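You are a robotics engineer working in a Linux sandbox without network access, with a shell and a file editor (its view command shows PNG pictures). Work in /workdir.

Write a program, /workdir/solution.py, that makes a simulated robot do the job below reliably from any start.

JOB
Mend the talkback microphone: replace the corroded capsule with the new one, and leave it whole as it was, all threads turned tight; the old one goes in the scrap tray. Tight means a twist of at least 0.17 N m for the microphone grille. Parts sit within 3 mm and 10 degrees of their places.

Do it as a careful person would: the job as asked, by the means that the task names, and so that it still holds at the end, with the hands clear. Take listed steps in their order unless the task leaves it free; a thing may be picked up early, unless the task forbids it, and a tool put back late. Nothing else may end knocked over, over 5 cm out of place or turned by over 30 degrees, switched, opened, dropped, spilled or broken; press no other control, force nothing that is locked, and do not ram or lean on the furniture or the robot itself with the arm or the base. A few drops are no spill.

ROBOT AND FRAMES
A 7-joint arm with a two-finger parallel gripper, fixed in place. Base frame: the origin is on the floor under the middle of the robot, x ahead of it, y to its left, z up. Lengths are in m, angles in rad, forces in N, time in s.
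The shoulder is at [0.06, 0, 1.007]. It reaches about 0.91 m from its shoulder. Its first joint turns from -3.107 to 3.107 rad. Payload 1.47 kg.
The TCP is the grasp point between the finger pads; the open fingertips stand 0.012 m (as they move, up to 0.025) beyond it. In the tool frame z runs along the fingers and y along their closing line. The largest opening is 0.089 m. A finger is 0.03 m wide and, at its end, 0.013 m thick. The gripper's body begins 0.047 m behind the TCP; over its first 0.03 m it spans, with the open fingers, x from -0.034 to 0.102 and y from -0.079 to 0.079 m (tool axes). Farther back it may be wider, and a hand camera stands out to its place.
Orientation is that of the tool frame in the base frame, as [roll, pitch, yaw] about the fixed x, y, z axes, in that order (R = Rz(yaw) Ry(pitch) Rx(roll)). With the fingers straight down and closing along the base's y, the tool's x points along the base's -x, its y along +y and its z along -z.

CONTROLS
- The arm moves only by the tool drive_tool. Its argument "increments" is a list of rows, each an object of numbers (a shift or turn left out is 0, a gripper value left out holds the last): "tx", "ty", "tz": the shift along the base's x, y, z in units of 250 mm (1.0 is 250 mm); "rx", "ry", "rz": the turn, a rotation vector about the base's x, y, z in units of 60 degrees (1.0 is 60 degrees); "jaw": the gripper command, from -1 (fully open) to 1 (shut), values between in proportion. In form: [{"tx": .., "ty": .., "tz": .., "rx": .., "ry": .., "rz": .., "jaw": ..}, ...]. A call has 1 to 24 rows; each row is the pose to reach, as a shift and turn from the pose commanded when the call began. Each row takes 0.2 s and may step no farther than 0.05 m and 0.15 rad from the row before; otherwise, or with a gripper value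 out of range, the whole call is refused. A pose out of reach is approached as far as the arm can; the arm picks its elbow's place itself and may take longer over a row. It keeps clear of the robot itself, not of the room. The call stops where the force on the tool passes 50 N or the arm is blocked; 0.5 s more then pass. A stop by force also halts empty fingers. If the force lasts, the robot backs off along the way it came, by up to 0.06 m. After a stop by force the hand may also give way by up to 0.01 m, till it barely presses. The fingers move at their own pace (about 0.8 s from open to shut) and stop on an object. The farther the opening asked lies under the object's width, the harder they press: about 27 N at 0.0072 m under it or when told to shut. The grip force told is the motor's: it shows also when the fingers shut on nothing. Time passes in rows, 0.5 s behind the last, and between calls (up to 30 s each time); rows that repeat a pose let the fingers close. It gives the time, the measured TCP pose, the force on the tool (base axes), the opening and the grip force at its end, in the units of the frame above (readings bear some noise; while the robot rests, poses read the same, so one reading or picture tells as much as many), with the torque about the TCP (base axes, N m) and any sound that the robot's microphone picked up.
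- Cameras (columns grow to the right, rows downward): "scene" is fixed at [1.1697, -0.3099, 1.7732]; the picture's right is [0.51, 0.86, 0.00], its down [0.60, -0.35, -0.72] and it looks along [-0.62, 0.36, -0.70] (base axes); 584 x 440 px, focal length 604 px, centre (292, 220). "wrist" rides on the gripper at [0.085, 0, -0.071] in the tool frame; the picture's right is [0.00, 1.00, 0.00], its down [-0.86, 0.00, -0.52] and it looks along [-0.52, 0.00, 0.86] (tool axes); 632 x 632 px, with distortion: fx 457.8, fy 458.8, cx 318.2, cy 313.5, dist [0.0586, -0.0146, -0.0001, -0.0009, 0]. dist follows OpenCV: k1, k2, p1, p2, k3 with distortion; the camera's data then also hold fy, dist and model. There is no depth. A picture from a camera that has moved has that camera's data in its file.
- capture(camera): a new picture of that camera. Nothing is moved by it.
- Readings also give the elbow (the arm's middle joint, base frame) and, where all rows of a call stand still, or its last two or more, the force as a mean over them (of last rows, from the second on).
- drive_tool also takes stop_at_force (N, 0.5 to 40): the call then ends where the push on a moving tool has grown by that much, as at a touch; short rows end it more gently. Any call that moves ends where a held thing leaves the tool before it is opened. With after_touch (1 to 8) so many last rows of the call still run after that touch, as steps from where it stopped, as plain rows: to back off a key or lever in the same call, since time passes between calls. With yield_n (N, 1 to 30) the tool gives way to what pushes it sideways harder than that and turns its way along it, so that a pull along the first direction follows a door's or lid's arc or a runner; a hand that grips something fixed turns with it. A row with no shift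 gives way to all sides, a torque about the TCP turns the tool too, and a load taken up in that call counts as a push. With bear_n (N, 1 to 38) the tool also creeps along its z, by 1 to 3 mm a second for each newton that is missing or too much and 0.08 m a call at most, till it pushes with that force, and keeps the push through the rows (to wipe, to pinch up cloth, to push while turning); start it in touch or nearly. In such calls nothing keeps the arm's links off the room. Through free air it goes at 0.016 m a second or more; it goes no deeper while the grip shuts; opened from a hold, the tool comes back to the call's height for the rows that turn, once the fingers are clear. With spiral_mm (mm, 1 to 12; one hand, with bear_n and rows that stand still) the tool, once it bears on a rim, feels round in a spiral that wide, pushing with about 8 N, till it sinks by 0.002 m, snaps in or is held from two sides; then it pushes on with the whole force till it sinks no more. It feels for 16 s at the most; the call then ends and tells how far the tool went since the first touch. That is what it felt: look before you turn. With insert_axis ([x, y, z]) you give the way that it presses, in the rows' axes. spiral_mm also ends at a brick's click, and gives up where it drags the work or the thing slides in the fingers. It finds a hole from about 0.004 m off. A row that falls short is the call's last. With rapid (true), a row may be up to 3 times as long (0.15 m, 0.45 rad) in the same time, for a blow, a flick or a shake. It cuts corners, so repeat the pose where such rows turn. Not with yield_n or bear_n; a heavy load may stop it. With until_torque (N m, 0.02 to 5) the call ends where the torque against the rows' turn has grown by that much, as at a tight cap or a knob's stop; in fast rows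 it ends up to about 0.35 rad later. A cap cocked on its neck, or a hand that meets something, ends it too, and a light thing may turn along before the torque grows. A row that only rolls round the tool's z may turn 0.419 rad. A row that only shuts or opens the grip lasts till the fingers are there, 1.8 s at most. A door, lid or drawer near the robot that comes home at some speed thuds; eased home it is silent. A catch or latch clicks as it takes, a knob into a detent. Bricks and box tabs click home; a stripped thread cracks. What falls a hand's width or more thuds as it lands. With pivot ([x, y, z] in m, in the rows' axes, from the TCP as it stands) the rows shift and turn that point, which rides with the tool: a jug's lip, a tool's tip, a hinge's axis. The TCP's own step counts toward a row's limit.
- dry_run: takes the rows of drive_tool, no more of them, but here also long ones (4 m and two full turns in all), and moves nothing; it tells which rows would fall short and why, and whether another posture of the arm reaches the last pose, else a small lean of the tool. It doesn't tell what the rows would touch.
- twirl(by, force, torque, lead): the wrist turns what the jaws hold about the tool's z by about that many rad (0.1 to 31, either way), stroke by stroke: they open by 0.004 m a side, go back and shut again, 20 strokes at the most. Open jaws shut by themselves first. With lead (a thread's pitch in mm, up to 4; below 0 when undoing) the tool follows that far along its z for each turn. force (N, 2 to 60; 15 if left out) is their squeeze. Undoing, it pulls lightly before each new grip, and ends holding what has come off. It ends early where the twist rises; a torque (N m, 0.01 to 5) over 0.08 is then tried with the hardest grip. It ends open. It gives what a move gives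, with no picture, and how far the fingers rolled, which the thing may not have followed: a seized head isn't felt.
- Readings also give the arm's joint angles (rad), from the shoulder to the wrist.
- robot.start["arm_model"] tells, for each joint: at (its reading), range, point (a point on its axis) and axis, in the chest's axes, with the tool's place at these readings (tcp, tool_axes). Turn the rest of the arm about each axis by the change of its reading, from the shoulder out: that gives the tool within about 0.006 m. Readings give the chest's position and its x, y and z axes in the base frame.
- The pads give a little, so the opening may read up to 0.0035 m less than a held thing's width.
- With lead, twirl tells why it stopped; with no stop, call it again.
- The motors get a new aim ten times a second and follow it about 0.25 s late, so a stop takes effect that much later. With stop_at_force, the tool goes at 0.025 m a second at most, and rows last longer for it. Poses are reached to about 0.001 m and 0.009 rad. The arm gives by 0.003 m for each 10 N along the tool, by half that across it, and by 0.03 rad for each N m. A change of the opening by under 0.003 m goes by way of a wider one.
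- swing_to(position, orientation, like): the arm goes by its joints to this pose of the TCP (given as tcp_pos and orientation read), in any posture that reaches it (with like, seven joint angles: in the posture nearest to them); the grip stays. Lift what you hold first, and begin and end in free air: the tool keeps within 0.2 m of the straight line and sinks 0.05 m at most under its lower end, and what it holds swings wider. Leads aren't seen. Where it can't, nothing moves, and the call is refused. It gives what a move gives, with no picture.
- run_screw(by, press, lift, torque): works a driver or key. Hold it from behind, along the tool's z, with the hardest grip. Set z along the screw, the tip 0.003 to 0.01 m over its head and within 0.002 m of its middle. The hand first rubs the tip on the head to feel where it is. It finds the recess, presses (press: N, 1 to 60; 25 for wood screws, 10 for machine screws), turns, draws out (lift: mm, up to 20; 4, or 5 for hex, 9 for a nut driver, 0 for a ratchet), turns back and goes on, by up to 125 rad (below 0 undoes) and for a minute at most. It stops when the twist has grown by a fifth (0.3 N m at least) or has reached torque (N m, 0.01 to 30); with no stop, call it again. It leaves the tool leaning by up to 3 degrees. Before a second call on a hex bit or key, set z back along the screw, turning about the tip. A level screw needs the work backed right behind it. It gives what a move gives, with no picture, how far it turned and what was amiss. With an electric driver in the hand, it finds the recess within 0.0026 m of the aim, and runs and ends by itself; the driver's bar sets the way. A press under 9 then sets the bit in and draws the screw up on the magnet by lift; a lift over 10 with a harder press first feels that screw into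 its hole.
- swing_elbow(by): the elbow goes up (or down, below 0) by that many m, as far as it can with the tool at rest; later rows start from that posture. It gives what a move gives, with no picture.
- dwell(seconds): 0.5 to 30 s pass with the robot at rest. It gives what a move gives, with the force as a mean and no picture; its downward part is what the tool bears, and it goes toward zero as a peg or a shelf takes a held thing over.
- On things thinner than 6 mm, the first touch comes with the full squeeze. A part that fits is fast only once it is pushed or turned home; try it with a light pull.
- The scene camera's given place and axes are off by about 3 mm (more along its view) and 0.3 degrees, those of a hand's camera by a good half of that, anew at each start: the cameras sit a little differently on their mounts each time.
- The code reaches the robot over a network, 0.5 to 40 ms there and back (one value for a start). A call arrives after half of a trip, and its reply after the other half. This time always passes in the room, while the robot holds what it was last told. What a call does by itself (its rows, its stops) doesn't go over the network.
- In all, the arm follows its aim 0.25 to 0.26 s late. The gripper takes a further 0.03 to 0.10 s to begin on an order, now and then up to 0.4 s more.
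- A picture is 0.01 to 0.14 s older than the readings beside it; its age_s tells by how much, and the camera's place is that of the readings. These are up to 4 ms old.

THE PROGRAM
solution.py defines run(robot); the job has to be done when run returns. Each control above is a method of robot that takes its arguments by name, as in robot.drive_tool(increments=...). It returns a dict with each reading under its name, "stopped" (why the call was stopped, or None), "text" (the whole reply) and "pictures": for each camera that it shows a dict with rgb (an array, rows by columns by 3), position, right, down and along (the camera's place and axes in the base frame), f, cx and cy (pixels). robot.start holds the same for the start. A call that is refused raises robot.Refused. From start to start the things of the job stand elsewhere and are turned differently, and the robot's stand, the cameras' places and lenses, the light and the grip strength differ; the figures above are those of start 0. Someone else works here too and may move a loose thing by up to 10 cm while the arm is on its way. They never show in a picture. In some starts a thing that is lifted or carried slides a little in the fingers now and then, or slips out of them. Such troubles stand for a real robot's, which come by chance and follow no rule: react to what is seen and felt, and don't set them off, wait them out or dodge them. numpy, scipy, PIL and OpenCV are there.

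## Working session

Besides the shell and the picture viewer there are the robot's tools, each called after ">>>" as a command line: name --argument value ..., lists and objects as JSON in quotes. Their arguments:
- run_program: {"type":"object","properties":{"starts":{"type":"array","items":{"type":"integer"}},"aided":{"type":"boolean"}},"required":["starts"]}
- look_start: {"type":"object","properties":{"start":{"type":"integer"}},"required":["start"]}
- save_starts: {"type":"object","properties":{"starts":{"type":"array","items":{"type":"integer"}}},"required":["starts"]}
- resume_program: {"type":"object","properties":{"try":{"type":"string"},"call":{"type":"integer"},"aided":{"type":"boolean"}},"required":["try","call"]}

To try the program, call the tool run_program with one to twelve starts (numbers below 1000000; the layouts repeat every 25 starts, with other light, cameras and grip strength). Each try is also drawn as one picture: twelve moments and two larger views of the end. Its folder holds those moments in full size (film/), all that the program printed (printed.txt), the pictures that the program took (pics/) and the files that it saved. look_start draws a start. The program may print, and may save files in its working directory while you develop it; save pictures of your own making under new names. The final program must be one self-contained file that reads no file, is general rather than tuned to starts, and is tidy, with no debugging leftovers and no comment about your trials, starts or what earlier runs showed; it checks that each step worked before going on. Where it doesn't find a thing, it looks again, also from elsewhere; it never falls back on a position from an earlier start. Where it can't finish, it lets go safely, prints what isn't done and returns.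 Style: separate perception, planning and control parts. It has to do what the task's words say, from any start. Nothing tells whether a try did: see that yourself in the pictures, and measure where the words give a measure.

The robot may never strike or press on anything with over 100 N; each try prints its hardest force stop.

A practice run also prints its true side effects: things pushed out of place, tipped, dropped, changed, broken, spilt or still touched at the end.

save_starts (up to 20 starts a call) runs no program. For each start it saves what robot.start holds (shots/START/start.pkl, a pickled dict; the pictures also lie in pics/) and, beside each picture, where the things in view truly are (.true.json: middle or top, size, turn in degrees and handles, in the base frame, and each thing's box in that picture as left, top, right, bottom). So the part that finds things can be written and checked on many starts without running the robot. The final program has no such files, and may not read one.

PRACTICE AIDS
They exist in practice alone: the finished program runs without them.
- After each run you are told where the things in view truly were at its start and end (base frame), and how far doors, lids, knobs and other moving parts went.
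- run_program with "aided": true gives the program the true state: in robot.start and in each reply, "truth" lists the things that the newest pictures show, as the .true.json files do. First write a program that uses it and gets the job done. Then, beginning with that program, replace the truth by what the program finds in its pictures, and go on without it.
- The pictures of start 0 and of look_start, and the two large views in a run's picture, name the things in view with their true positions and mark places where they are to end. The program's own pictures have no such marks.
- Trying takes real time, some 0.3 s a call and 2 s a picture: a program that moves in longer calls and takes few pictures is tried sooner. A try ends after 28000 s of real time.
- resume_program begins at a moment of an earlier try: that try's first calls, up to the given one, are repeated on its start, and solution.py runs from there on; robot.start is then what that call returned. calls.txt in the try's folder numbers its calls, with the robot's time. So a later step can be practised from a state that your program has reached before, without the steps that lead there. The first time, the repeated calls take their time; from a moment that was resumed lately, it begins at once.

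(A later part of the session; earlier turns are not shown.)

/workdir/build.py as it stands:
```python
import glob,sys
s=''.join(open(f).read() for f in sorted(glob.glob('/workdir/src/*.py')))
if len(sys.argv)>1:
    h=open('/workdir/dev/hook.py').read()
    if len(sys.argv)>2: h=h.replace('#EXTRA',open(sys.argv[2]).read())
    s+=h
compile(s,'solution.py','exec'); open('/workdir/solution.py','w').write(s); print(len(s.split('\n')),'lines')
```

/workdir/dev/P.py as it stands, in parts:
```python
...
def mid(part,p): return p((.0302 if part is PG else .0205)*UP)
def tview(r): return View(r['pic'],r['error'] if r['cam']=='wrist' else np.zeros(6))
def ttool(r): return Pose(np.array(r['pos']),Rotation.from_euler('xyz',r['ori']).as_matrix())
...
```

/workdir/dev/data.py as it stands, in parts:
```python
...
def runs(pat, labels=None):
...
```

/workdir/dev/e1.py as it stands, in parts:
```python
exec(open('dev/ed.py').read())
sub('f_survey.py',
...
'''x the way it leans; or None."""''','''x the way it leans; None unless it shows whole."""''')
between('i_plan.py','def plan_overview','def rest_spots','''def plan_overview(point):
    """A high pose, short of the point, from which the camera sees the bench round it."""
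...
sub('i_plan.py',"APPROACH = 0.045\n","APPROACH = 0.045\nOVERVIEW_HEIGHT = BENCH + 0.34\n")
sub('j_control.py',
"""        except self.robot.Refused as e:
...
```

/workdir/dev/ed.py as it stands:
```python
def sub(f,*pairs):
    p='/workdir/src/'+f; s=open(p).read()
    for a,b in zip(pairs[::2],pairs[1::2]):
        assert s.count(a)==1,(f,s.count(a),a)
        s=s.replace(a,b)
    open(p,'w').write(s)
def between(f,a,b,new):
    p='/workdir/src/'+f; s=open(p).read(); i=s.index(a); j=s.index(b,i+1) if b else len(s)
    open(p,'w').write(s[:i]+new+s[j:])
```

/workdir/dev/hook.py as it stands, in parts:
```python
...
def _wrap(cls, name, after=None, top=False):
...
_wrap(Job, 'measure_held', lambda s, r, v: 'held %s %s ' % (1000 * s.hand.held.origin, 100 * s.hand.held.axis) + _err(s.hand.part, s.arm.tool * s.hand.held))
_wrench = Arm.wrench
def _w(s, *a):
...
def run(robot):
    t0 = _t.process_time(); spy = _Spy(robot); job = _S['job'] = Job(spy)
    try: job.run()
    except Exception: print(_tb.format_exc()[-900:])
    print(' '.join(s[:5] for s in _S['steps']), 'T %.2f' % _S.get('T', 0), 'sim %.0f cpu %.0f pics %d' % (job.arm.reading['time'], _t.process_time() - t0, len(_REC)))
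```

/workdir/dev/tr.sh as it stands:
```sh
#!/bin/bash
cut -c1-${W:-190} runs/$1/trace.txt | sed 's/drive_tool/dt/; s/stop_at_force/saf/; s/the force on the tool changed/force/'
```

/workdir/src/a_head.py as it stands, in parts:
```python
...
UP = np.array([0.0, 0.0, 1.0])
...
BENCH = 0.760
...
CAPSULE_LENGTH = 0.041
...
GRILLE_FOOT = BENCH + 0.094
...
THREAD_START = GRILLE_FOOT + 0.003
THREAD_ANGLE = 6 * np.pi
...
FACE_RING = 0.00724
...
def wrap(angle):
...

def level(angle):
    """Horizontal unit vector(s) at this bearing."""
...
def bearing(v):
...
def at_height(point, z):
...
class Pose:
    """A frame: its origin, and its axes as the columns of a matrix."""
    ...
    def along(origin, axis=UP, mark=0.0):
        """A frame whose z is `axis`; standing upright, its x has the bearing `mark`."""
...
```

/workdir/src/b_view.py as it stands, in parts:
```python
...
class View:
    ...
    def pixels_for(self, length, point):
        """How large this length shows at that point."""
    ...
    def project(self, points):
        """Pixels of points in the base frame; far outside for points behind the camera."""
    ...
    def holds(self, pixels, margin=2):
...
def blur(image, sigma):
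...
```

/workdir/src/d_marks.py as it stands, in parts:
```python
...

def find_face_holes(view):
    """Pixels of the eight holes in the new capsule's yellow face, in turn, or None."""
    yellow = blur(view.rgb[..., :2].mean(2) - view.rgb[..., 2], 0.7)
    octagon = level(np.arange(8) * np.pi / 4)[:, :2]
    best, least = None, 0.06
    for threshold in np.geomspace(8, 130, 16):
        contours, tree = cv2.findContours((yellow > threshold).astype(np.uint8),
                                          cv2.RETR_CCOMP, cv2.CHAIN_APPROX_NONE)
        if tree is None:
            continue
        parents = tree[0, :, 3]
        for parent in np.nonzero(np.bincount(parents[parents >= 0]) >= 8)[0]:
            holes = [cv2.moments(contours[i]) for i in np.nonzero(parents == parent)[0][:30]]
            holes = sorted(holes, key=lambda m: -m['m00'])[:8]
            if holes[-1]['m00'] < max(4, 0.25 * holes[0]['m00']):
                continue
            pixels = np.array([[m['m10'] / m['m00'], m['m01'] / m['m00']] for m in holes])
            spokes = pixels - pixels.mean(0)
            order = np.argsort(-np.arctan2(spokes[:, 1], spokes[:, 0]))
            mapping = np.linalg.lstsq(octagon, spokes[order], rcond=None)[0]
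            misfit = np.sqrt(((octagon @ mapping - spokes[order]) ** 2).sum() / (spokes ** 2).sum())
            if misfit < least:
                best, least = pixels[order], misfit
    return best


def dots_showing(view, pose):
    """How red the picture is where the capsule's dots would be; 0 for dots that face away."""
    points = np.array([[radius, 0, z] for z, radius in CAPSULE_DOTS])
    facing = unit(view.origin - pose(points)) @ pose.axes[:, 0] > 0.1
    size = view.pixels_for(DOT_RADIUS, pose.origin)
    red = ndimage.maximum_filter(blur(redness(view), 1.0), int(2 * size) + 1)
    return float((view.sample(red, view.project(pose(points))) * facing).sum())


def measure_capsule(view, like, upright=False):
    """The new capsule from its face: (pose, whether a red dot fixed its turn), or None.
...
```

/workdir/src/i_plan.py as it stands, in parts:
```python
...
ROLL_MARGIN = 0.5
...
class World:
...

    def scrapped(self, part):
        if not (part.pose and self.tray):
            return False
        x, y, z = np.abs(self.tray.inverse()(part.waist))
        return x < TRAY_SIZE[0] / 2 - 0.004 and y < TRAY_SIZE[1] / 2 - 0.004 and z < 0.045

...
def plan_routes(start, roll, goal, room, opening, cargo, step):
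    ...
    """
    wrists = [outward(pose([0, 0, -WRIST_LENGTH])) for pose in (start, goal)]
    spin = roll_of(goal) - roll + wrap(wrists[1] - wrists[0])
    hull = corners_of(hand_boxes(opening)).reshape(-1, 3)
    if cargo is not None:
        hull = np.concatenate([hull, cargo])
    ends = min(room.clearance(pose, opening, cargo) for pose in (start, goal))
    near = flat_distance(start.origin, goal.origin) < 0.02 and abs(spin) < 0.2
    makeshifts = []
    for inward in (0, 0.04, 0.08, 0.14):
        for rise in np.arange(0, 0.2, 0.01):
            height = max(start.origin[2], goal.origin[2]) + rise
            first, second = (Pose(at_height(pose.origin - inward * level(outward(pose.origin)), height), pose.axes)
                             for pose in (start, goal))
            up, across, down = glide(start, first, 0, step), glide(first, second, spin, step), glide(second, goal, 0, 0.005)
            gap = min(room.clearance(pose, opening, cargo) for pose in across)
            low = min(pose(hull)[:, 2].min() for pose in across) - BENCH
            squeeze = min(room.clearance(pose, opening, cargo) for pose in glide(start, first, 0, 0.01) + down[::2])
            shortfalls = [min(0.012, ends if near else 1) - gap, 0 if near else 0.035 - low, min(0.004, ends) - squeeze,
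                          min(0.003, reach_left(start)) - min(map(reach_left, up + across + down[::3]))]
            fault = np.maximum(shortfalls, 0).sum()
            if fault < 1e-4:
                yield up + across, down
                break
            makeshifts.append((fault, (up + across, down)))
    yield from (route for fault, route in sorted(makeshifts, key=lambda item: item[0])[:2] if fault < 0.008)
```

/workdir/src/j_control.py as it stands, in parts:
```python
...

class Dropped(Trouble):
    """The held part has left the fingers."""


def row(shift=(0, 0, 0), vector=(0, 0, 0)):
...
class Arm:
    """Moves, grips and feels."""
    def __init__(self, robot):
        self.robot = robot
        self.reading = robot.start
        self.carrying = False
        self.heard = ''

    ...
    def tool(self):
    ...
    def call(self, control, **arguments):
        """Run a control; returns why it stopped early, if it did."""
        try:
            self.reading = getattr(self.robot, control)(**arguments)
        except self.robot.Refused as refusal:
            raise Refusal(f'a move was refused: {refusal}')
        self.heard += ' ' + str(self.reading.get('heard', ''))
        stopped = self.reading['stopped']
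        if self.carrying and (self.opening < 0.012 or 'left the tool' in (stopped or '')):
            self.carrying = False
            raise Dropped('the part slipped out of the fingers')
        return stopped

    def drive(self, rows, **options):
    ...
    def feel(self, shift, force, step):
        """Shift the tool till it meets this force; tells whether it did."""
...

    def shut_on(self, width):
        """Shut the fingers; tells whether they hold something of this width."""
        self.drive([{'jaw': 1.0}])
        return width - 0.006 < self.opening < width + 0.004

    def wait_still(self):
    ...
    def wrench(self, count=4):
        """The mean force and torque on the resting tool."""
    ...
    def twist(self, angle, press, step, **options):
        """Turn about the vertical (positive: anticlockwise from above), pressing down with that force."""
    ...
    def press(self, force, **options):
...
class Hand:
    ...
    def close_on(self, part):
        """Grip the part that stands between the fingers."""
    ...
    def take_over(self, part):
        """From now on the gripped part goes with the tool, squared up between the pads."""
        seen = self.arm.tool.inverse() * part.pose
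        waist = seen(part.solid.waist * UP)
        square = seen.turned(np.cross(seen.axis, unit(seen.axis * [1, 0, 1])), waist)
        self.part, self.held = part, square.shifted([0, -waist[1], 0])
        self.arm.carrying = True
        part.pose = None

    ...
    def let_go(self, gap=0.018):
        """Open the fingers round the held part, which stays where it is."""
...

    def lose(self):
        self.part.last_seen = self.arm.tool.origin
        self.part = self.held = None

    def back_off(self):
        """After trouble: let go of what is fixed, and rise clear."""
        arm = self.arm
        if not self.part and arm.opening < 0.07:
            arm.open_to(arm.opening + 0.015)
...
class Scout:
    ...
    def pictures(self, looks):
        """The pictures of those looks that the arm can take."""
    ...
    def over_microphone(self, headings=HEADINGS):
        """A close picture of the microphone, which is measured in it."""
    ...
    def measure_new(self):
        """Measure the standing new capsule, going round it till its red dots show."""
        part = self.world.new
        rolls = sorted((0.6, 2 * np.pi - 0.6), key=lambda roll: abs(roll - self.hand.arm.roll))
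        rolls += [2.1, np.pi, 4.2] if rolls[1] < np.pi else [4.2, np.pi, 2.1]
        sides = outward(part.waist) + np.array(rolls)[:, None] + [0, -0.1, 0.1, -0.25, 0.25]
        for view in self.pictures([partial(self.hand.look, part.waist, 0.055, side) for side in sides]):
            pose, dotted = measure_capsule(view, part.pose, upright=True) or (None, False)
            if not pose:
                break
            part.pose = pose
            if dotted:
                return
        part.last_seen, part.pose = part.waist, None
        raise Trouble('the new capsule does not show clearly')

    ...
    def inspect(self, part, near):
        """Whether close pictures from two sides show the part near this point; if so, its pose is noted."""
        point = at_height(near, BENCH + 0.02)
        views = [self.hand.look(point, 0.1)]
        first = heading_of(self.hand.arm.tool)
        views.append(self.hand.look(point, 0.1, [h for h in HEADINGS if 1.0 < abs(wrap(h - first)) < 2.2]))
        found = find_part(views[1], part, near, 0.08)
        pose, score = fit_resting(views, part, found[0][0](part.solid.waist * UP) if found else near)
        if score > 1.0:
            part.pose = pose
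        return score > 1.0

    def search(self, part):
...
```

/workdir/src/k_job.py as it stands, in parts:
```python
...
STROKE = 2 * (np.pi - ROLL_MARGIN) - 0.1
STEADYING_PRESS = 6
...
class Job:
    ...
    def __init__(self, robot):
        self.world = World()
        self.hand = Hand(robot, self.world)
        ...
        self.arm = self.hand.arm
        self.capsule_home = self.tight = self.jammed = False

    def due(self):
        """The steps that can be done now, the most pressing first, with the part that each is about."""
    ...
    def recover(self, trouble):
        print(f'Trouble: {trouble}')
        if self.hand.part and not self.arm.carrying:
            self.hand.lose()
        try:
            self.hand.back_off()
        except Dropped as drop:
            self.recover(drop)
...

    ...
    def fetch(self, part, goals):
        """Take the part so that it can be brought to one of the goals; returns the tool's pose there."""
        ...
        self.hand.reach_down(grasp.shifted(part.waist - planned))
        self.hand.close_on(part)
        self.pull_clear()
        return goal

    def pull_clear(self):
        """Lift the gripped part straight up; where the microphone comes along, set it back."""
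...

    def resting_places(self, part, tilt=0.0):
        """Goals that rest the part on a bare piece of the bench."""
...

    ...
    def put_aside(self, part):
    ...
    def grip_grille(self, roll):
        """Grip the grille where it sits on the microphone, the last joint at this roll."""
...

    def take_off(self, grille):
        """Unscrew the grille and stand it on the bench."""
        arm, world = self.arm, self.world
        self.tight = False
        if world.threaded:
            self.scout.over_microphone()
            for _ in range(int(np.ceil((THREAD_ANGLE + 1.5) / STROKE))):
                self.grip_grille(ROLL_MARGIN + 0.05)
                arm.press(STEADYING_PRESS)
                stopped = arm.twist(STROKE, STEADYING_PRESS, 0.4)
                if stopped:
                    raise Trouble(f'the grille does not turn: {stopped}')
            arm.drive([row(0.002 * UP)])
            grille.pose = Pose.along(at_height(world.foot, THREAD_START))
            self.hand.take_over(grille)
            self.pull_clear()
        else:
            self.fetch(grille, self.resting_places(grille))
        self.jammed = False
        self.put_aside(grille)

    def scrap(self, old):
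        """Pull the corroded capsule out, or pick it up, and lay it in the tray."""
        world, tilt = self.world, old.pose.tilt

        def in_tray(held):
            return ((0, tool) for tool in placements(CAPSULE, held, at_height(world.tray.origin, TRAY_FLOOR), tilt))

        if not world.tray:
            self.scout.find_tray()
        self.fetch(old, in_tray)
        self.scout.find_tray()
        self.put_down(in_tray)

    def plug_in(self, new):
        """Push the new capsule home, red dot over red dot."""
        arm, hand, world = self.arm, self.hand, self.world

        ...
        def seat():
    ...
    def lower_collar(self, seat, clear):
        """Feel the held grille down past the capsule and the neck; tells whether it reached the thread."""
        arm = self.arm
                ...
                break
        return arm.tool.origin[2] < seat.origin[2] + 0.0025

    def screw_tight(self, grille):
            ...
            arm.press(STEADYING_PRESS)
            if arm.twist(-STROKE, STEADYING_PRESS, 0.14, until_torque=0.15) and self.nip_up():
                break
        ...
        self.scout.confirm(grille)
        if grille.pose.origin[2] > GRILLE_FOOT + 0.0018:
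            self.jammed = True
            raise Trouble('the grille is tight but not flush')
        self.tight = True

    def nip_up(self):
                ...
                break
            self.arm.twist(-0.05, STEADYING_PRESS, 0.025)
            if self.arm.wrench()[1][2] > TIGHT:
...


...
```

>>> resume_program --try "019_start22" --call 168 --aided true

```text
start 22: the program ran to its end; ended at 258 s after 13 calls; force stops 0; side effects: talk grille is still touched; picture: runs/024_start22/film.png
truly, at the start (base frame, m): talkback microphone middle [0.69, 0.262, 0.812], turned -83.0 degrees; new capsule middle [0.618, 0.415, 0.786], turned -47.0 degrees; microphone grille middle [0.69, 0.262, 0.884], turned -83.0 degrees; talk scrap top [0.625, 0.095, 0.764], turned -68.0 degrees; scrap tray middle [0.625, 0.095, 0.773], turned -68.0 degrees
truly, at the end (base frame, m): talkback microphone middle [0.69, 0.262, 0.812], turned -83.0 degrees; microphone grille middle [0.69, 0.262, 0.887], turned 54.0 degrees; corroded capsule middle [0.625, 0.098, 0.784], turned -134.0 degrees; talk scrap top [0.625, 0.095, 0.764], turned -68.0 degrees; white capsule block middle [0.618, 0.415, 0.767], turned -67.0 degrees; scrap tray middle [0.625, 0.095, 0.773], turned -68.0 degrees; duster middle [0.912, 0.142, 0.76]; battery tester middle [0.95, 0.34, 0.775], turned 0.0 degrees; charger switch middle [0.928, 0.528, 0.789], turned to -12.0 degrees (shut -12.0, open 12.0); desk lamp middle [1.071, 0.15, 0.988], turned -120.0 degrees
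truly, parts that move: charger switch turns from -12 (shut) to 12 (open) degrees: -12 at the start, -12 to -12 on the way, -12 at the end; spring contact slides from 0 (shut) to 3 (open) mm: -0 at the start, -0 to -0 on the way, -0 at the end
s [690.  261.2 957.9] F [-0.2, -0.5, -0.5] T [0.0, 0.01, -0.01] w 0.0499 None  [('microp', [0.69, 0.261, 0.931], 53.0, 1)]
d [689.9 261.8 913.6] F [-0.7, -0.1, -0.7] T [0.0, 0.02, 0.0] w 0.0499 None stopped in row 20: the force o [('microp', [0.69, 0.262, 0.887], 54.0, 0)]
0 [689.9 261.8 913.6] F [0.3, 0.7, 2.5] T [-0.02, 0.02, -0.01] w 0.0499 None  [('microp', [0.69, 0.262, 0.887], 54.0, 0)]
1 [689.9 261.8 913.6] F [-0.7, -0.2, 3.5] T [-0.05, 0.04, 0.0] w 0.0499 None  [('microp', [0.69, 0.262, 0.887], 54.0, 0)]
2 [689.9 261.8 913.6] F [-1.7, -0.9, 5.6] T [-0.04, 0.05, 0.03] w 0.0499 None  [('microp', [0.69, 0.262, 0.887], 54.0, 0)]
3 [689.9 261.8 913.6] F [-1.7, -0.7, 7.6] T [-0.08, 0.05, -0.02] w 0.0499 None  [('microp', [0.69, 0.262, 0.887], 54.0, 0)]
4 [689.8 261.8 913.6] F [-3.0, -0.4, 9.5] T [-0.1, 0.09, 0.02] w 0.0499 None  [('microp', [0.69, 0.262, 0.887], 54.0, 0)]
```

```bash
cd /workdir && W=150 dev/tr.sh 019_start23 | awk '/== put_on/{f=1} f' | sed -n 14,30p; tail -n +150 runs/019_start23/calls.txt | head -32 | tr '\n' ';'
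cat > solution.py <<'E'
import numpy as np
def run(robot):
    S={'r':robot.start}
    def tr(): return [(t['centre'],t.get('tilt')) for t in robot.capture(camera='wrist')['truth'] if t['name'] in ('microphone grille',)]
    def dt(rows,**k):
        S['r']=robot.drive_tool(increments=rows,**k); return S['r']
    pos=lambda: np.array(S['r']['tcp_pos'])
    def to(p):
        for i in range(8):
            d=p-pos()
            if np.hypot(*d[:2])<.0003 and abs(d[2])<.001: break
            n=int(np.linalg.norm(d)/.01)+1; g=1 if np.linalg.norm(d)>.003 else .6
            dt([dict(zip(('tx','ty','tz'),map(float,g*4*d*k/n))) for k in range(1,n+1)])
    p0=pos(); print('s',p0,tr()); p0[2]=.9095
    for dx,dy in [(0,0),(1,0),(2,0),(-1,0),(-2,0),(0,1),(0,2),(0,-1),(0,-2)]:
        to(p0+[dx/1000,dy/1000,0]); a=pos()
        r=dt([{'tz':-.004*k} for k in range(1,18)],stop_at_force=3); b=pos()
        s='%s from %s to %s %s'%((dx,dy),np.round((a-p0)*1000,1),np.round((b-p0)*1000,1),r['stopped'][:17] if r['stopped'] else None)
        if b[2]>.902:
            t=r['time']; r=dt([{}]*3,bear_n=6,spiral_mm=2,insert_axis=[0,0,-1]); s+=' spiral %s %.0fs %s %s'%(np.round((pos()-p0)*1000,1),r['time']-t,(r['stopped'] or '')[17:50],tr())
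        print(s)
        d=p0[2]-pos()[2]; r=dt([{'tz':float(4*d*k/5)} for k in range(1,6)],stop_at_force=10)
        if r['stopped']: print(r['stopped'][:60],r['force']); break
E
```

```text
   232 dt 13  [533.6 159.6 957.1] roll 2.99 lean 0.00 F [-0.3, -0.6, -0.4] Tz 0.01 w 0.0494 [ 0.3  0.1  0.1  1.9 -0.   1.1]  
   232 dt 1 {'saf': 8} [534.3 160.7 958.3] roll 2.99 lean 0.00 F [-0.4, -0.1, 0.2] Tz 0.0 w 0.0494   
   pic 19
 > sight_microphone
 < sight_microphone [566.6 166.1] err [-0.4  0.1] sock [-0.2  0. ] -159.5 cal [ 1.8 -0.2  1.  -3.  -1.4 -0.5]
 > measure_held
 < measure_held held [ 0.3  0.4 42. ] [  -1.7    0.1 -100. ] at [535. 160. 916.] tilt 1.0 err [ 0.2 -0.8 -0.5] tilt* 0 dyaw 48
   236 dt 3  [568.3 166.7 959. ] roll 2.99 lean 0.02 F [1.1, 0.4, -0.5] Tz 0.01 w 0.0494   
   237 dt 2 {'saf': 8} [566.1 167.2 951.6] roll 3.00 lean 0.02 F [-0.8, 0.0, -0.2] Tz 0.03 w 0.0494   
   238 dt 1  [566.8 165.6 942.6] roll 3.00 lean 0.02 F [-0.3, 0.3, -0.4] Tz 0.0 w 0.0494   
   238 dt 1  [566.5 166.8 942.5] roll 3.00 lean 0.02 F [0.2, 0.2, -0.4] Tz 0.01 w 0.0494   
   239 dt 1  [567.6 167.2 943.3] roll 3.00 lean 0.02 F [0.4, -0.5, 0.4] Tz -0.02 w 0.0494   
   240 dt 1  [566.5 166.9 943.1] roll 2.99 lean 0.01 F [-1.8, 0.0, -0.3] Tz 0.01 w 0.0494   
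   244 dt 17 {'saf': 3} [566.5 166.1 910.4] roll 3.00 lean 0.01 F [0.0, -0.1, 0.0] Tz -0.04 w 0.0494 [ 0.3  0.3  0.1  1.9 -0.   1. ]
   247 dt 17 {'saf': 3} [567.1 166.3 899.4] roll 3.00 lean 0.01 F [1.2, 0.4, 0.3] Tz 0.01 w 0.0486 [ 0.3  0.3  0.1  1.9 -0.   1. ]  
   248 dt 1  [567.1 166.3 899.4] roll 3.00 lean 0.01 F [0.1, -0.1, -0.3] Tz -0.01 w 0.0647   
   250 dt 10 {'saf': 9} [567.  166.5 950.7] roll 2.99 lean 0.01 F [-0.5, -0.3, 0.5] Tz -0.01 w 0.0647 [ 0.2  0.2  0.1  1.8 -0.   1.1
150 210.9 s drive_tool;151 215.2 s drive_tool;152 216.3 s dwell;153 216.3 s capture;154 220.0 s drive_tool;155 220.8 s drive_tool;156 222.4 s drive_tool;157 224.2 s drive_tool;158 225.2 s dwell;159 226.2 s dwell;160 228.3 s drive_tool;161 228.4 s dry_run;162 231.5 s drive_tool;163 232.2 s drive_tool;164 233.2 s dwell;165 233.2 s capture;166 235.0 s dry_run;167 236.1 s drive_tool;168 237.0 s drive_tool;169 237.8 s drive_tool;170 238.5 s drive_tool;171 239.2 s drive_tool;172 239.9 s drive_tool;173 243.8 s drive_tool;174 246.8 s drive_tool;175 247.7 s drive_tool;176 250.2 s drive_tool;177 251.2 s dwell;178 252.2 s dwell;179 252.3 s capture;180 253.5 s drive_tool;181 253.6 s dry_run;
```

>>> resume_program --try "019_start23" --call 173 --aided true

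```text
start 23: the program ran to its end; ended at 457 s after 95 calls; force stops 0; side effects: talk grille is still touched; picture: runs/025_start23/film.png
truly, at the start (base frame, m): talkback microphone middle [0.567, 0.166, 0.812], turned -70.0 degrees; new capsule middle [0.623, 0.301, 0.786], turned -79.0 degrees; microphone grille middle [0.567, 0.166, 0.884], turned -70.0 degrees; talk scrap top [0.59, 0.004, 0.764], turned -88.0 degrees; scrap tray middle [0.59, 0.004, 0.773], turned -88.0 degrees
truly, at the end (base frame, m): talkback microphone middle [0.566, 0.166, 0.812], turned -69.0 degrees; microphone grille middle [0.566, 0.166, 0.888], turned 28.0 degrees; corroded capsule middle [0.594, 0.007, 0.784], turned -90.0 degrees; talk scrap top [0.591, 0.004, 0.764], turned -88.0 degrees; white capsule block middle [0.623, 0.301, 0.767], turned -99.0 degrees; scrap tray middle [0.591, 0.004, 0.773], turned -88.0 degrees; tester key middle [0.888, 0.215, 0.782], slid to -0.0 (shut 0.0, open 0.002); duster middle [0.862, 0.042, 0.76]; battery tester middle [0.9, 0.24, 0.775], turned 0.0 degrees; charger switch middle [0.878, 0.428, 0.789], turned to -12.0 degrees (shut -12.0, open 12.0)
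truly, parts that move: tester key slides from 0 (shut) to 2 (open) mm: -0 at the start, -0 to -0 on the way, -0 at the end; charger switch turns from -12 (shut) to 12 (open) degrees: -12 at the start, -12 to -12 on the way, -12 at the end
s [0.5666 0.1664 0.9178] [([0.567, 0.166, 0.899], 1)]
(0, 0) from [-0.1  0.4  0.1] to [-0.2  0.2 -2.8] stopped in row 4: spiral [-0.7  0.1 -3. ] 6s  it sank and bears again, or is h [([0.567, 0.166, 0.887], 0)]
(1, 0) from [ 1.2 -0.2  0.4] to [ 1.   0.1 -1.9] stopped in row 4: spiral [ 2.1  0.7 -3.5] 17s  [([0.567, 0.167, 0.888], 0)]
(2, 0) from [ 2.2 -0.1  0.2] to [ 2.2  0.3 -3.4] stopped in row 7: spiral [ 0.2  0.9 -3.3] 17s  [([0.566, 0.167, 0.888], 1)]
(-1, 0) from [-1.   0.3 -0.1] to [-1.2  0.6 -2.1] stopped in row 6: spiral [ 0.2  1.  -3.6] 17s  [([0.566, 0.167, 0.888], 1)]
(-2, 0) from [-2.5  0.5  0.4] to [-2.1  0.6 -0.1] stopped in row 4: spiral [ 0.2  1.7 -4. ] 17s  [([0.566, 0.168, 0.888], 1)]
(0, 1) from [-0.4  1.5  0.3] to [-0.1  1.2 -3.9] stopped in row 7: spiral [ 0.   1.6 -3.9] 17s  [([0.566, 0.168, 0.888], 1)]
(0, 2) from [0.2 2.2 0. ] to [ 0.1  2.1 -2.5] stopped in row 6: spiral [-1.3  0.6 -4.4] 17s  [([0.565, 0.167, 0.888], 1)]
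(0, -1) from [-0.4 -0.5  0. ] to [-0.5 -0.3 -0.5] stopped in row 4: spiral [ 0.   0.  -4.4] 17s  it sank and bears again, or is h [([0.567, 0.166, 0.888], 1)]
(0, -2) from [-0.2 -1.2  0. ] to [-0.1 -1.3 -0.2] stopped in row 4: spiral [-0.7 -0.3 -4.6] 17s  [([0.566, 0.166, 0.887], 0)]
```

```bash
cd /workdir && python3 - <<'E'
s=open('solution.py').read()
s=s.replace("p0[2]=.9095","p0[2]+=.887+.012-tr()[0][0][2]").replace("if b[2]>.902:","if b[2]>p0[2]-.0095:").replace("range(1,18)","range(1,20)")
open('solution.py','w').write(s)
E
```

```text
(no output)
```

>>> resume_program --try "019_start23" --call 173 --aided true

```text
start 23: the program ran to its end; ended at 331 s after 60 calls; force stops 0; side effects: talk grille is still touched; picture: runs/026_start23/film.png
truly, at the start (base frame, m): talkback microphone middle [0.567, 0.166, 0.812], turned -70.0 degrees; new capsule middle [0.623, 0.301, 0.786], turned -79.0 degrees; microphone grille middle [0.567, 0.166, 0.884], turned -70.0 degrees; talk scrap top [0.59, 0.004, 0.764], turned -88.0 degrees; scrap tray middle [0.59, 0.004, 0.773], turned -88.0 degrees
truly, at the end (base frame, m): talkback microphone middle [0.564, 0.167, 0.812], turned -67.0 degrees; microphone grille middle [0.567, 0.168, 0.898], turned 24.0 degrees; corroded capsule middle [0.594, 0.007, 0.784], turned -90.0 degrees; talk scrap top [0.591, 0.004, 0.764], turned -88.0 degrees; white capsule block middle [0.623, 0.301, 0.767], turned -99.0 degrees; scrap tray middle [0.591, 0.004, 0.773], turned -88.0 degrees; tester key middle [0.888, 0.215, 0.782], slid to -0.0 (shut 0.0, open 0.002); duster middle [0.862, 0.042, 0.76]; battery tester middle [0.9, 0.24, 0.775], turned 0.0 degrees; charger switch middle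 [0.878, 0.428, 0.789], turned to -12.0 degrees (shut -12.0, open 12.0)
truly, parts that move: tester key slides from 0 (shut) to 2 (open) mm: -0 at the start, -0 to -0 on the way, -0 at the end; charger switch turns from -12 (shut) to 12 (open) degrees: -12 at the start, -12 to -12 on the way, -12 at the end
s [0.5666 0.1664 0.9178] [([0.567, 0.166, 0.899], 1)]
(0, 0) from [0. 0. 0.] to [ -0.1  -0.1 -11.1] stopped in row 13
(1, 0) from [ 1.   0.2 -0.1] to [  0.   -0.2 -11. ] stopped in row 12
(2, 0) from [ 1.9 -0.1 -0.3] to [  0.2  -0.2 -11.1] stopped in row 12
(-1, 0) from [-0.8 -0.2  0.3] to [ -0.2  -0.1 -10.6] stopped in row 14
(-2, 0) from [-1.9 -0.2  0.2] to [ -0.6   0.3 -10.6] stopped in row 13
(0, 1) from [-0.2  1.1 -0.1] to [-0.4  1.4 -8.5] stopped in row 11 spiral [ -3.2   1.  -10.6] 15s  it sank and bears again, or is h [([0.564, 0.167, 0.887], 0)]
(0, 2) from [-0.2  2.2  0.9] to [-0.2  2.2 -0.7] stopped in row 3: spiral [ -2.9   1.2 -10.6] 4s  it sank and bears again, or is h [([0.564, 0.167, 0.887], 0)]
(0, -1) from [ 0.5 -0.4  0.3] to [ 0.4 -0.8 -2.8] stopped in row 7: spiral [-0.5  1.5 -9.6] 5s  it sank and bears again, or is h [([0.566, 0.168, 0.889], 4)]
(0, -2) from [-0.2 -1.8 -0.7] to [ 0.3 -0.6 -3.6] stopped in row 6: spiral [-0.7  0.5 -9.6] 3s  it sank and bears again, or is h [([0.566, 0.167, 0.889], 4)]
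```

```bash
cd /workdir && cat > dev/e2.py <<'E'
exec(open('dev/ed.py').read())
between('d_marks.py','def find_face_holes','def dots_showing','''def hole_rings(image):
    """Sets of eight dark spots of like size that lie in one bright patch of this image."""
    for threshold in np.geomspace(0.05, 0.9, 14) * image.max():
        contours, tree = cv2.findContours((image > threshold).astype(np.uint8), cv2.RETR_CCOMP, cv2.CHAIN_APPROX_NONE)
        if tree is None:
            continue
        parents = tree[0, :, 3]
        for parent in np.nonzero(np.bincount(parents[parents >= 0]) >= 8)[0]:
            spots = sorted((cv2.moments(contours[i]) for i in np.nonzero(parents == parent)[0]), key=lambda m: -m['m00'])
            for first in range(min(3, len(spots) - 7)):
                holes = spots[first:first + 8]
                if holes[-1]['m00'] > max(4, 0.25 * holes[0]['m00']):
                    yield np.array([[m['m10'], m['m01']] for m in holes]) / [[m['m00']] for m in holes]


def find_face_holes(view, near):
    """Pixels of the eight holes in the new capsule's face, in turn, or None.  The face is yellow, in glare white."""
    reach = view.pixels_for(0.05, near)
    left, top = corner = np.maximum(view.project(near) - reach, 0).astype(int)
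    patch = view.rgb[top:top + int(2 * reach), left:left + int(2 * reach)]
    if min(patch.shape[:2]) < 20:
        return None
    red, green, blue = np.moveaxis(blur(patch, 0.7), 2, 0)
    octagon = level(np.arange(8) * np.pi / 4)[:, :2]
    best, least = None, 0.06
    for pixels in itertools.chain(hole_rings((red + green) / 2 - blue), hole_rings(red)):
        spokes = pixels - pixels.mean(0)
        order = np.argsort(-np.arctan2(spokes[:, 1], spokes[:, 0]))
        mapping = np.linalg.lstsq(octagon, spokes[order], rcond=None)[0]
        misfit = np.sqrt(((octagon @ mapping - spokes[order]) ** 2).sum() / (spokes ** 2).sum())
        if misfit < least and 0.7 < np.linalg.norm(mapping, 2) / view.pixels_for(FACE_RING, near) < 1.5:
            best, least = pixels[order] + corner, misfit
    return best


''')
sub('d_marks.py',"find_face_holes(view)\n","find_face_holes(view, like(CAPSULE_LENGTH * UP))\n")
sub('i_plan.py',"shortfalls = [min(0.012, ends if near else 1) - gap,","shortfalls = [min(margin, ends if near else 1) - gap,",
"    makeshifts = []\n","    margin = 0.012 if cargo is None else 0.025\n    makeshifts = []\n")
sub('j_control.py',
"        self.carrying = False\n        self.heard","        self.grip_width = None\n        self.heard",
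"""        if self.carrying and (self.opening < 0.012 or 'left the tool' in (stopped or '')):
            self.carrying = False
""","""        if self.grip_width and (self.opening < self.grip_width - 0.004 or 'left the tool' in (stopped or '')):
            self.grip_width = None
""",
"        self.carrying = False\n        self.drive","        self.grip_width = None\n        self.drive",
"self.arm.carrying = True","self.arm.grip_width = self.arm.opening",
'''    def shut_on(self, width):
        """Shut the fingers; tells whether they hold something of this width."""
        self.drive([{'jaw': 1.0}])
        return width - 0.006 < self.opening < width + 0.004
''','''    def shut(self):
        """Shut the fingers; returns the opening at which they stop."""
        self.drive([{'jaw': 1.0}])
        return self.opening

    def shut_on(self, width):
        return width - 0.006 < self.shut() < width + 0.004
''',
'''    def lose(self):
        self.part.last_seen = self.arm.tool.origin
        self.part = self.held = None
''','''    def lose(self):
        """Give up a part that has slipped; if the fingertips have caught it, lower it till it stands."""
        arm = self.arm
        self.part.last_seen = arm.tool.origin
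        self.part = self.held = None
        if arm.shut() > 0.01:
            arm.feel((BENCH + 0.03 - arm.tool.origin[2]) * UP, 3, 0.003)
''',
'''        for view in self.pictures([partial(self.hand.look, part.waist, 0.055, side) for side in sides]):
            pose, dotted = measure_capsule(view, part.pose, upright=True) or (None, False)
            if not pose:
                break
            part.pose = pose
            if dotted:
                return
''','''        misses = 0
        for view in self.pictures([partial(self.hand.look, part.waist, 0.055, side) for side in sides]):
            pose, dotted = measure_capsule(view, part.pose, upright=True) or (None, False)
            part.pose = pose or part.pose
            if dotted:
                return
            misses += pose is None
            if misses > 1:
                break
''',
'''        if score > 1.0:
            part.pose = pose
        return score > 1.0
''','''        if score < 1.0:
            return False
        part.pose = pose
        if part is self.world.new:
            standing = Pose.along(at_height(part.waist, BENCH))
            faces = filter(None, (measure_capsule(view, standing) for view in views))
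            part.pose = next((face for face, _ in faces if face.tilt < 0.3), pose)
        return True
''')
sub('k_job.py',
"        self.capsule_home = self.tight = self.jammed = False\n","        self.capsule_home = self.tight = self.jammed = False\n        self.turned_in = THREAD_ANGLE\n",
'''        if self.hand.part and not self.arm.carrying:
            self.hand.lose()
        try:
''','''        try:
            if self.hand.part and not self.arm.grip_width:
                self.hand.lose()
''',
'''        self.hand.close_on(part)
        self.pull_clear()
''','''        self.hand.close_on(part)
        self.pull_clear(part)
''')
between('k_job.py','    def pull_clear','    def resting_places','''    def pull_clear(self, part):
        """Lift the gripped part straight up; where it catches, or the microphone comes along, set it back."""
        arm, start = self.arm, self.arm.tool
        pull = 8 if part is self.world.grille else 20
        if arm.feel(0.012 * UP, pull, 0.002) or arm.wrench(2)[0][2] < -3.5 or arm.feel(0.04 * UP, 8, 0.004):
            arm.feel(start.origin - arm.tool.origin, 12, 0.002)
            self.hand.let_go()
            raise Stuck(f'the {part.name} does not come free')

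''')
between('k_job.py','    def take_off','    def scrap','''    def take_off(self, grille):
        """Unscrew the grille and stand it on the bench."""
        self.tight = False
        try:
            if self.turned_in > 0:
                self.unscrew()
                grille.pose = Pose.along(at_height(self.world.foot, THREAD_START))
                self.hand.take_over(grille)
                self.pull_clear(grille)
            else:
                self.fetch(grille, self.resting_places(grille))
        except Stuck:
            self.turned_in = THREAD_ANGLE
            raise
        self.jammed = False
        self.put_aside(grille)

    def unscrew(self):
        """Turn the grille back past the start of its thread, or till it meets a stop; ends holding it."""
        self.scout.over_microphone()
        while self.turned_in > -1.5:
            self.grip_grille(ROLL_MARGIN + 0.05)
            self.arm.press(STEADYING_PRESS)
            limit = 0.5 if self.turned_in >= THREAD_ANGLE else 0.2
            if self.turn_grille(STROKE, 0.4, until_torque=limit):
                break
        self.turned_in = 0
        self.arm.drive([row(0.002 * UP)])

    def turn_grille(self, angle, step, **options):
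        """Turn the gripped grille and keep count; returns why the turn stopped early, if it did."""
        before = self.arm.roll
        stopped = self.arm.twist(angle, STEADYING_PRESS, step, **options)
        self.turned_in -= self.arm.roll - before
        return stopped

''')
sub('k_job.py',
"        return arm.tool.origin[2] < seat.origin[2] + 0.0025\n","        return arm.tool.origin[2] < seat.origin[2] + 0.007\n",
'''past the capsule and the neck; tells whether it reached the thread."""''','''past the capsule; tells whether the neck is well inside its collar."""''',
"if arm.twist(-STROKE, STEADYING_PRESS, 0.14, until_torque=0.15) and","if self.turn_grille(-STROKE, 0.14, until_torque=0.15) and",
"self.arm.twist(-0.05, STEADYING_PRESS, 0.025)","self.turn_grille(-0.05, 0.025)",
'''        if grille.pose.origin[2] > GRILLE_FOOT + 0.0018:
''','''        if grille.pose.origin[2] > GRILLE_FOOT + 0.0018 or self.turned_in < THREAD_ANGLE / 2:
''',
"        self.tight = True\n","        self.tight, self.turned_in = True, THREAD_ANGLE\n")
sub('j_control.py','''class Dropped(Trouble):''','''class Stuck(Trouble):
    """The gripped part can't be lifted."""


class Dropped(Trouble):''')
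E
python3 dev/e2.py && sed -i "s/'T %.2f' % _S.get('T', 0),/'T %.2f' % _S.get('T', 0), 'turned', _S.get('turned'),/" dev/hook.py && python3 - <<'E'
s=open('/workdir/dev/hook.py').read()
s=s.replace("_wrench = Arm.wrench","_wrap(Job, 'nip_up', lambda s, r: _S.__setitem__('turned', round(s.turned_in, 1)))\n_wrench = Arm.wrench")
open('/workdir/dev/hook.py','w').write(s)
E
cat > dev/t6.py <<'E'
exec(open('dev/P.py').read())
import time
n=0;E=[];t0=time.time()
for name,rs in runs('01[3-9]_*'):
    for k,r in enumerate(rs):
        t=r['T'].get('new capsule')
        if r['cam']!='wrist' or not t or t.get('tilt',0)>40: continue
        v=tview(r); c=np.array(t['centre']); like=Pose.along(c-.0205*UP+[.004,-.003,0])
        px=v.project(c+.0205*UP); d=np.linalg.norm(c-v.origin)
        if d>.24 or not v.holds(px,40): continue
        m=measure_capsule(v,like,t.get('tilt',0)<2); n+=1
        if not m: print(name,k+2,r['label'],'none',round(d,3),px); continue
        e=1000*(mid(PN,m[0])-c); E.append(e)
        dy=np.degrees(wrap(bearing(m[0].axes[:,0])-np.radians(t['yaw']-90)))
        if np.abs(e).max()>3 or (m[1] and abs(dy)>5): print(name,k+2,r['label'],e,dy,m[1])
print(n,len(E),np.std(E,0),time.time()-t0)
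E
python3 dev/t6.py
```

```text
Traceback (most recent call last):
  File "/workdir/dev/t6.py", line 8, in <module>
    v=tview(r); c=np.array(t['centre']); like=Pose.along(c-.0205*UP+[.004,-.003,0])
  File "<string>", line 9, in tview
KeyError: 'error'
```

```bash
cd /workdir && sed -i "s/r\['error'\] if/r.get('error',np.zeros(6)) if/" dev/P.py && python3 dev/t6.py
```

```text
013_start1 25 grille_in_hand none 0.175 [315.65 324.04]
013_start1 26 grille_in_hand none 0.124 [316.15 476.47]
013_start1 27 end none 0.175 [315.28 327.28]
013_start10 25 grille_in_hand none 0.176 [316.41 328.55]
013_start10 26 grille_in_hand none 0.127 [319.02 454.93]
013_start10 27 end none 0.176 [318.62 323.16]
013_start11 17 new [ 0.43 -3.    2.72] 0.013203542197138823 True
013_start11 18 new [-1.49 -2.18  3.07] 0.06790477212624063 True
013_start11 19 new_in_hand [-1.13 -1.84  3.11] 0.6489037352362547 True
013_start11 25 grille_in_hand none 0.173 [319.02 324.76]
013_start11 26 grille_in_hand none 0.123 [317.87 484.83]
013_start11 27 end none 0.173 [318.4  329.37]
013_start13 25 grille_in_hand none 0.175 [313.64 334.14]
013_start13 26 grille_in_hand none 0.129 [324.42 441.01]
013_start13 27 end none 0.174 [303.57 326.28]
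013_start2 9 grille_on_desk [ 4.03 -0.28 -5.29] 0.09584510041087663 True
013_start2 17 new [ 4.1   3.86 -2.1 ] 0.16848205078604606 True
013_start2 18 new [3.53 4.09 0.19] -0.02714704617703778 True
013_start2 19 new_in_hand [ 3.6   2.74 -2.87] -0.011192071221886422 True
013_start2 20 new_in_hand [ 3.7   2.61 -1.99] -0.27101525431967305 True
013_start2 21 new_in_mic [ 3.78  2.38 -4.38] -0.11970087498789732 True
013_start2 25 grille_in_hand none 0.174 [314.83 341.39]
013_start2 26 grille_in_hand none 0.129 [327.68 438.16]
013_start2 27 end none 0.176 [314.29 324.47]
013_start3 25 grille_in_hand none 0.175 [318.17 329.73]
013_start3 26 grille_in_hand none 0.124 [316.49 479.81]
013_start3 27 end none 0.174 [317.22 327.24]
013_start5 17 new [-1.32 -3.41  2.34] 0.02130685045143985 True
013_start5 18 new [-1.12 -3.07  2.58] 0.1017130566104371 True
013_start5 21 new_in_mic [-1.74 -3.03  1.43] 0.23802116227449216 True
013_start5 25 grille_in_hand none 0.174 [321.63 327.96]
013_start5 26 grille_in_hand none 0.127 [313.88 457.2 ]
013_start5 27 end none 0.173 [318.12 333.04]
013_start7 25 grille_in_hand none 0.176 [310.33 331.55]
013_start7 26 grille_in_hand none 0.128 [320.29 461.57]
013_start7 27 end none 0.176 [316.77 325.06]
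013_start8 25 grille_in_hand none 0.177 [321.48 332.25]
013_start8 26 grille_in_hand none 0.125 [317.65 475.06]
013_start8 27 end none 0.174 [325.03 320.09]
013_start9 25 grille_in_hand none 0.178 [315.   321.97]
013_start9 26 grille_in_hand none 0.117 [319.88 498.67]
013_start9 27 end none 0.173 [313.03 322.37]Traceback (most recent call last):
  File "/workdir/dev/t6.py", line 4, in <module>
    for name,rs in runs('01[3-9]_*'):
                   ~~~~^^^^^^^^^^^^^
  File "/workdir/dev/data.py", line 15, in runs
    yield d.split('/')[-1], run(d,labels)
                            ~~~^^^^^^^^^^
  File "/workdir/dev/data.py", line 8, in run
    fs=sorted(glob.glob(d+'/pics/*.png'))[2:]; log=pickle.load(open(d+'/log.pkl','rb')); out=[]
                                                               ~~~~^^^^^^^^^^^^^^^^^^^
FileNotFoundError: [Errno 2] No such file or directory: 'runs/014_start7/log.pkl'
```

```bash
cd /workdir && sed -i "s/01\[3-9\]_/01[5-9]_/" dev/t6.py && python3 dev/t6.py; python3 build.py dev
```

```text
015_start2 23 put_on none 0.169 [319.74 350.42]
015_start2 24 screw_tight none 0.169 [317.17 356.72]
015_start2 25 take_off none 0.173 [319.21 351.69]
015_start2 26 take_off none 0.172 [315.67 351.64]
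015_start2 27 take_off none 0.173 [317.88 349.94]
015_start2 28 take_off none 0.175 [313.04 346.37]
015_start2 29 take_off none 0.175 [316.15 343.77]
016_start21 20 put_on none 0.166 [307.48 337.14]
016_start21 21 screw_tight none 0.165 [304.95 350.96]
017_start0 7 take_off none 0.209 [570.18 465.09]
017_start0 25 put_on none 0.167 [318.77 342.24]
017_start0 26 screw_tight none 0.163 [313.96 356.84]
017_start12 20 put_on none 0.165 [323.58 344.56]
017_start12 21 screw_tight none 0.163 [315.01 352.75]
017_start4 24 put_on none 0.165 [318.13 347.15]
017_start4 25 screw_tight none 0.164 [316.06 356.63]
018_start10 20 put_on none 0.167 [318.06 344.75]
018_start10 21 screw_tight none 0.168 [316.59 351.18]
018_start19 26 put_on none 0.167 [315.91 342.42]
018_start19 27 screw_tight none 0.166 [314.4  348.43]
018_start4 20 put_on none 0.165 [321.58 346.59]
018_start4 21 screw_tight none 0.163 [317.75 351.58]
019_start14 27 put_on none 0.168 [319.46 339.32]
019_start14 28 screw_tight none 0.163 [321.77 352.69]
019_start15 7 take_off none 0.209 [534.04 496.37]
019_start15 24 put_on none 0.162 [311.25 350.3 ]
019_start15 25 screw_tight none 0.16 [315.   360.67]
019_start22 25 put_on none 0.167 [317.6  342.64]
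019_start22 26 screw_tight none 0.164 [319.65 353.79]
019_start23 7 take_off none 0.223 [439.82 537.99]
019_start23 20 put_on none 0.165 [314.77 340.41]
019_start23 21 screw_tight none 0.164 [310.12 345.62]
019_start24 24 put_on none 0.17 [323.46 338.75]
019_start24 25 screw_tight none 0.167 [319.87 349.06]
167 133 [1.13 1.24 0.45] 33.581336975097656
2094 lines
```

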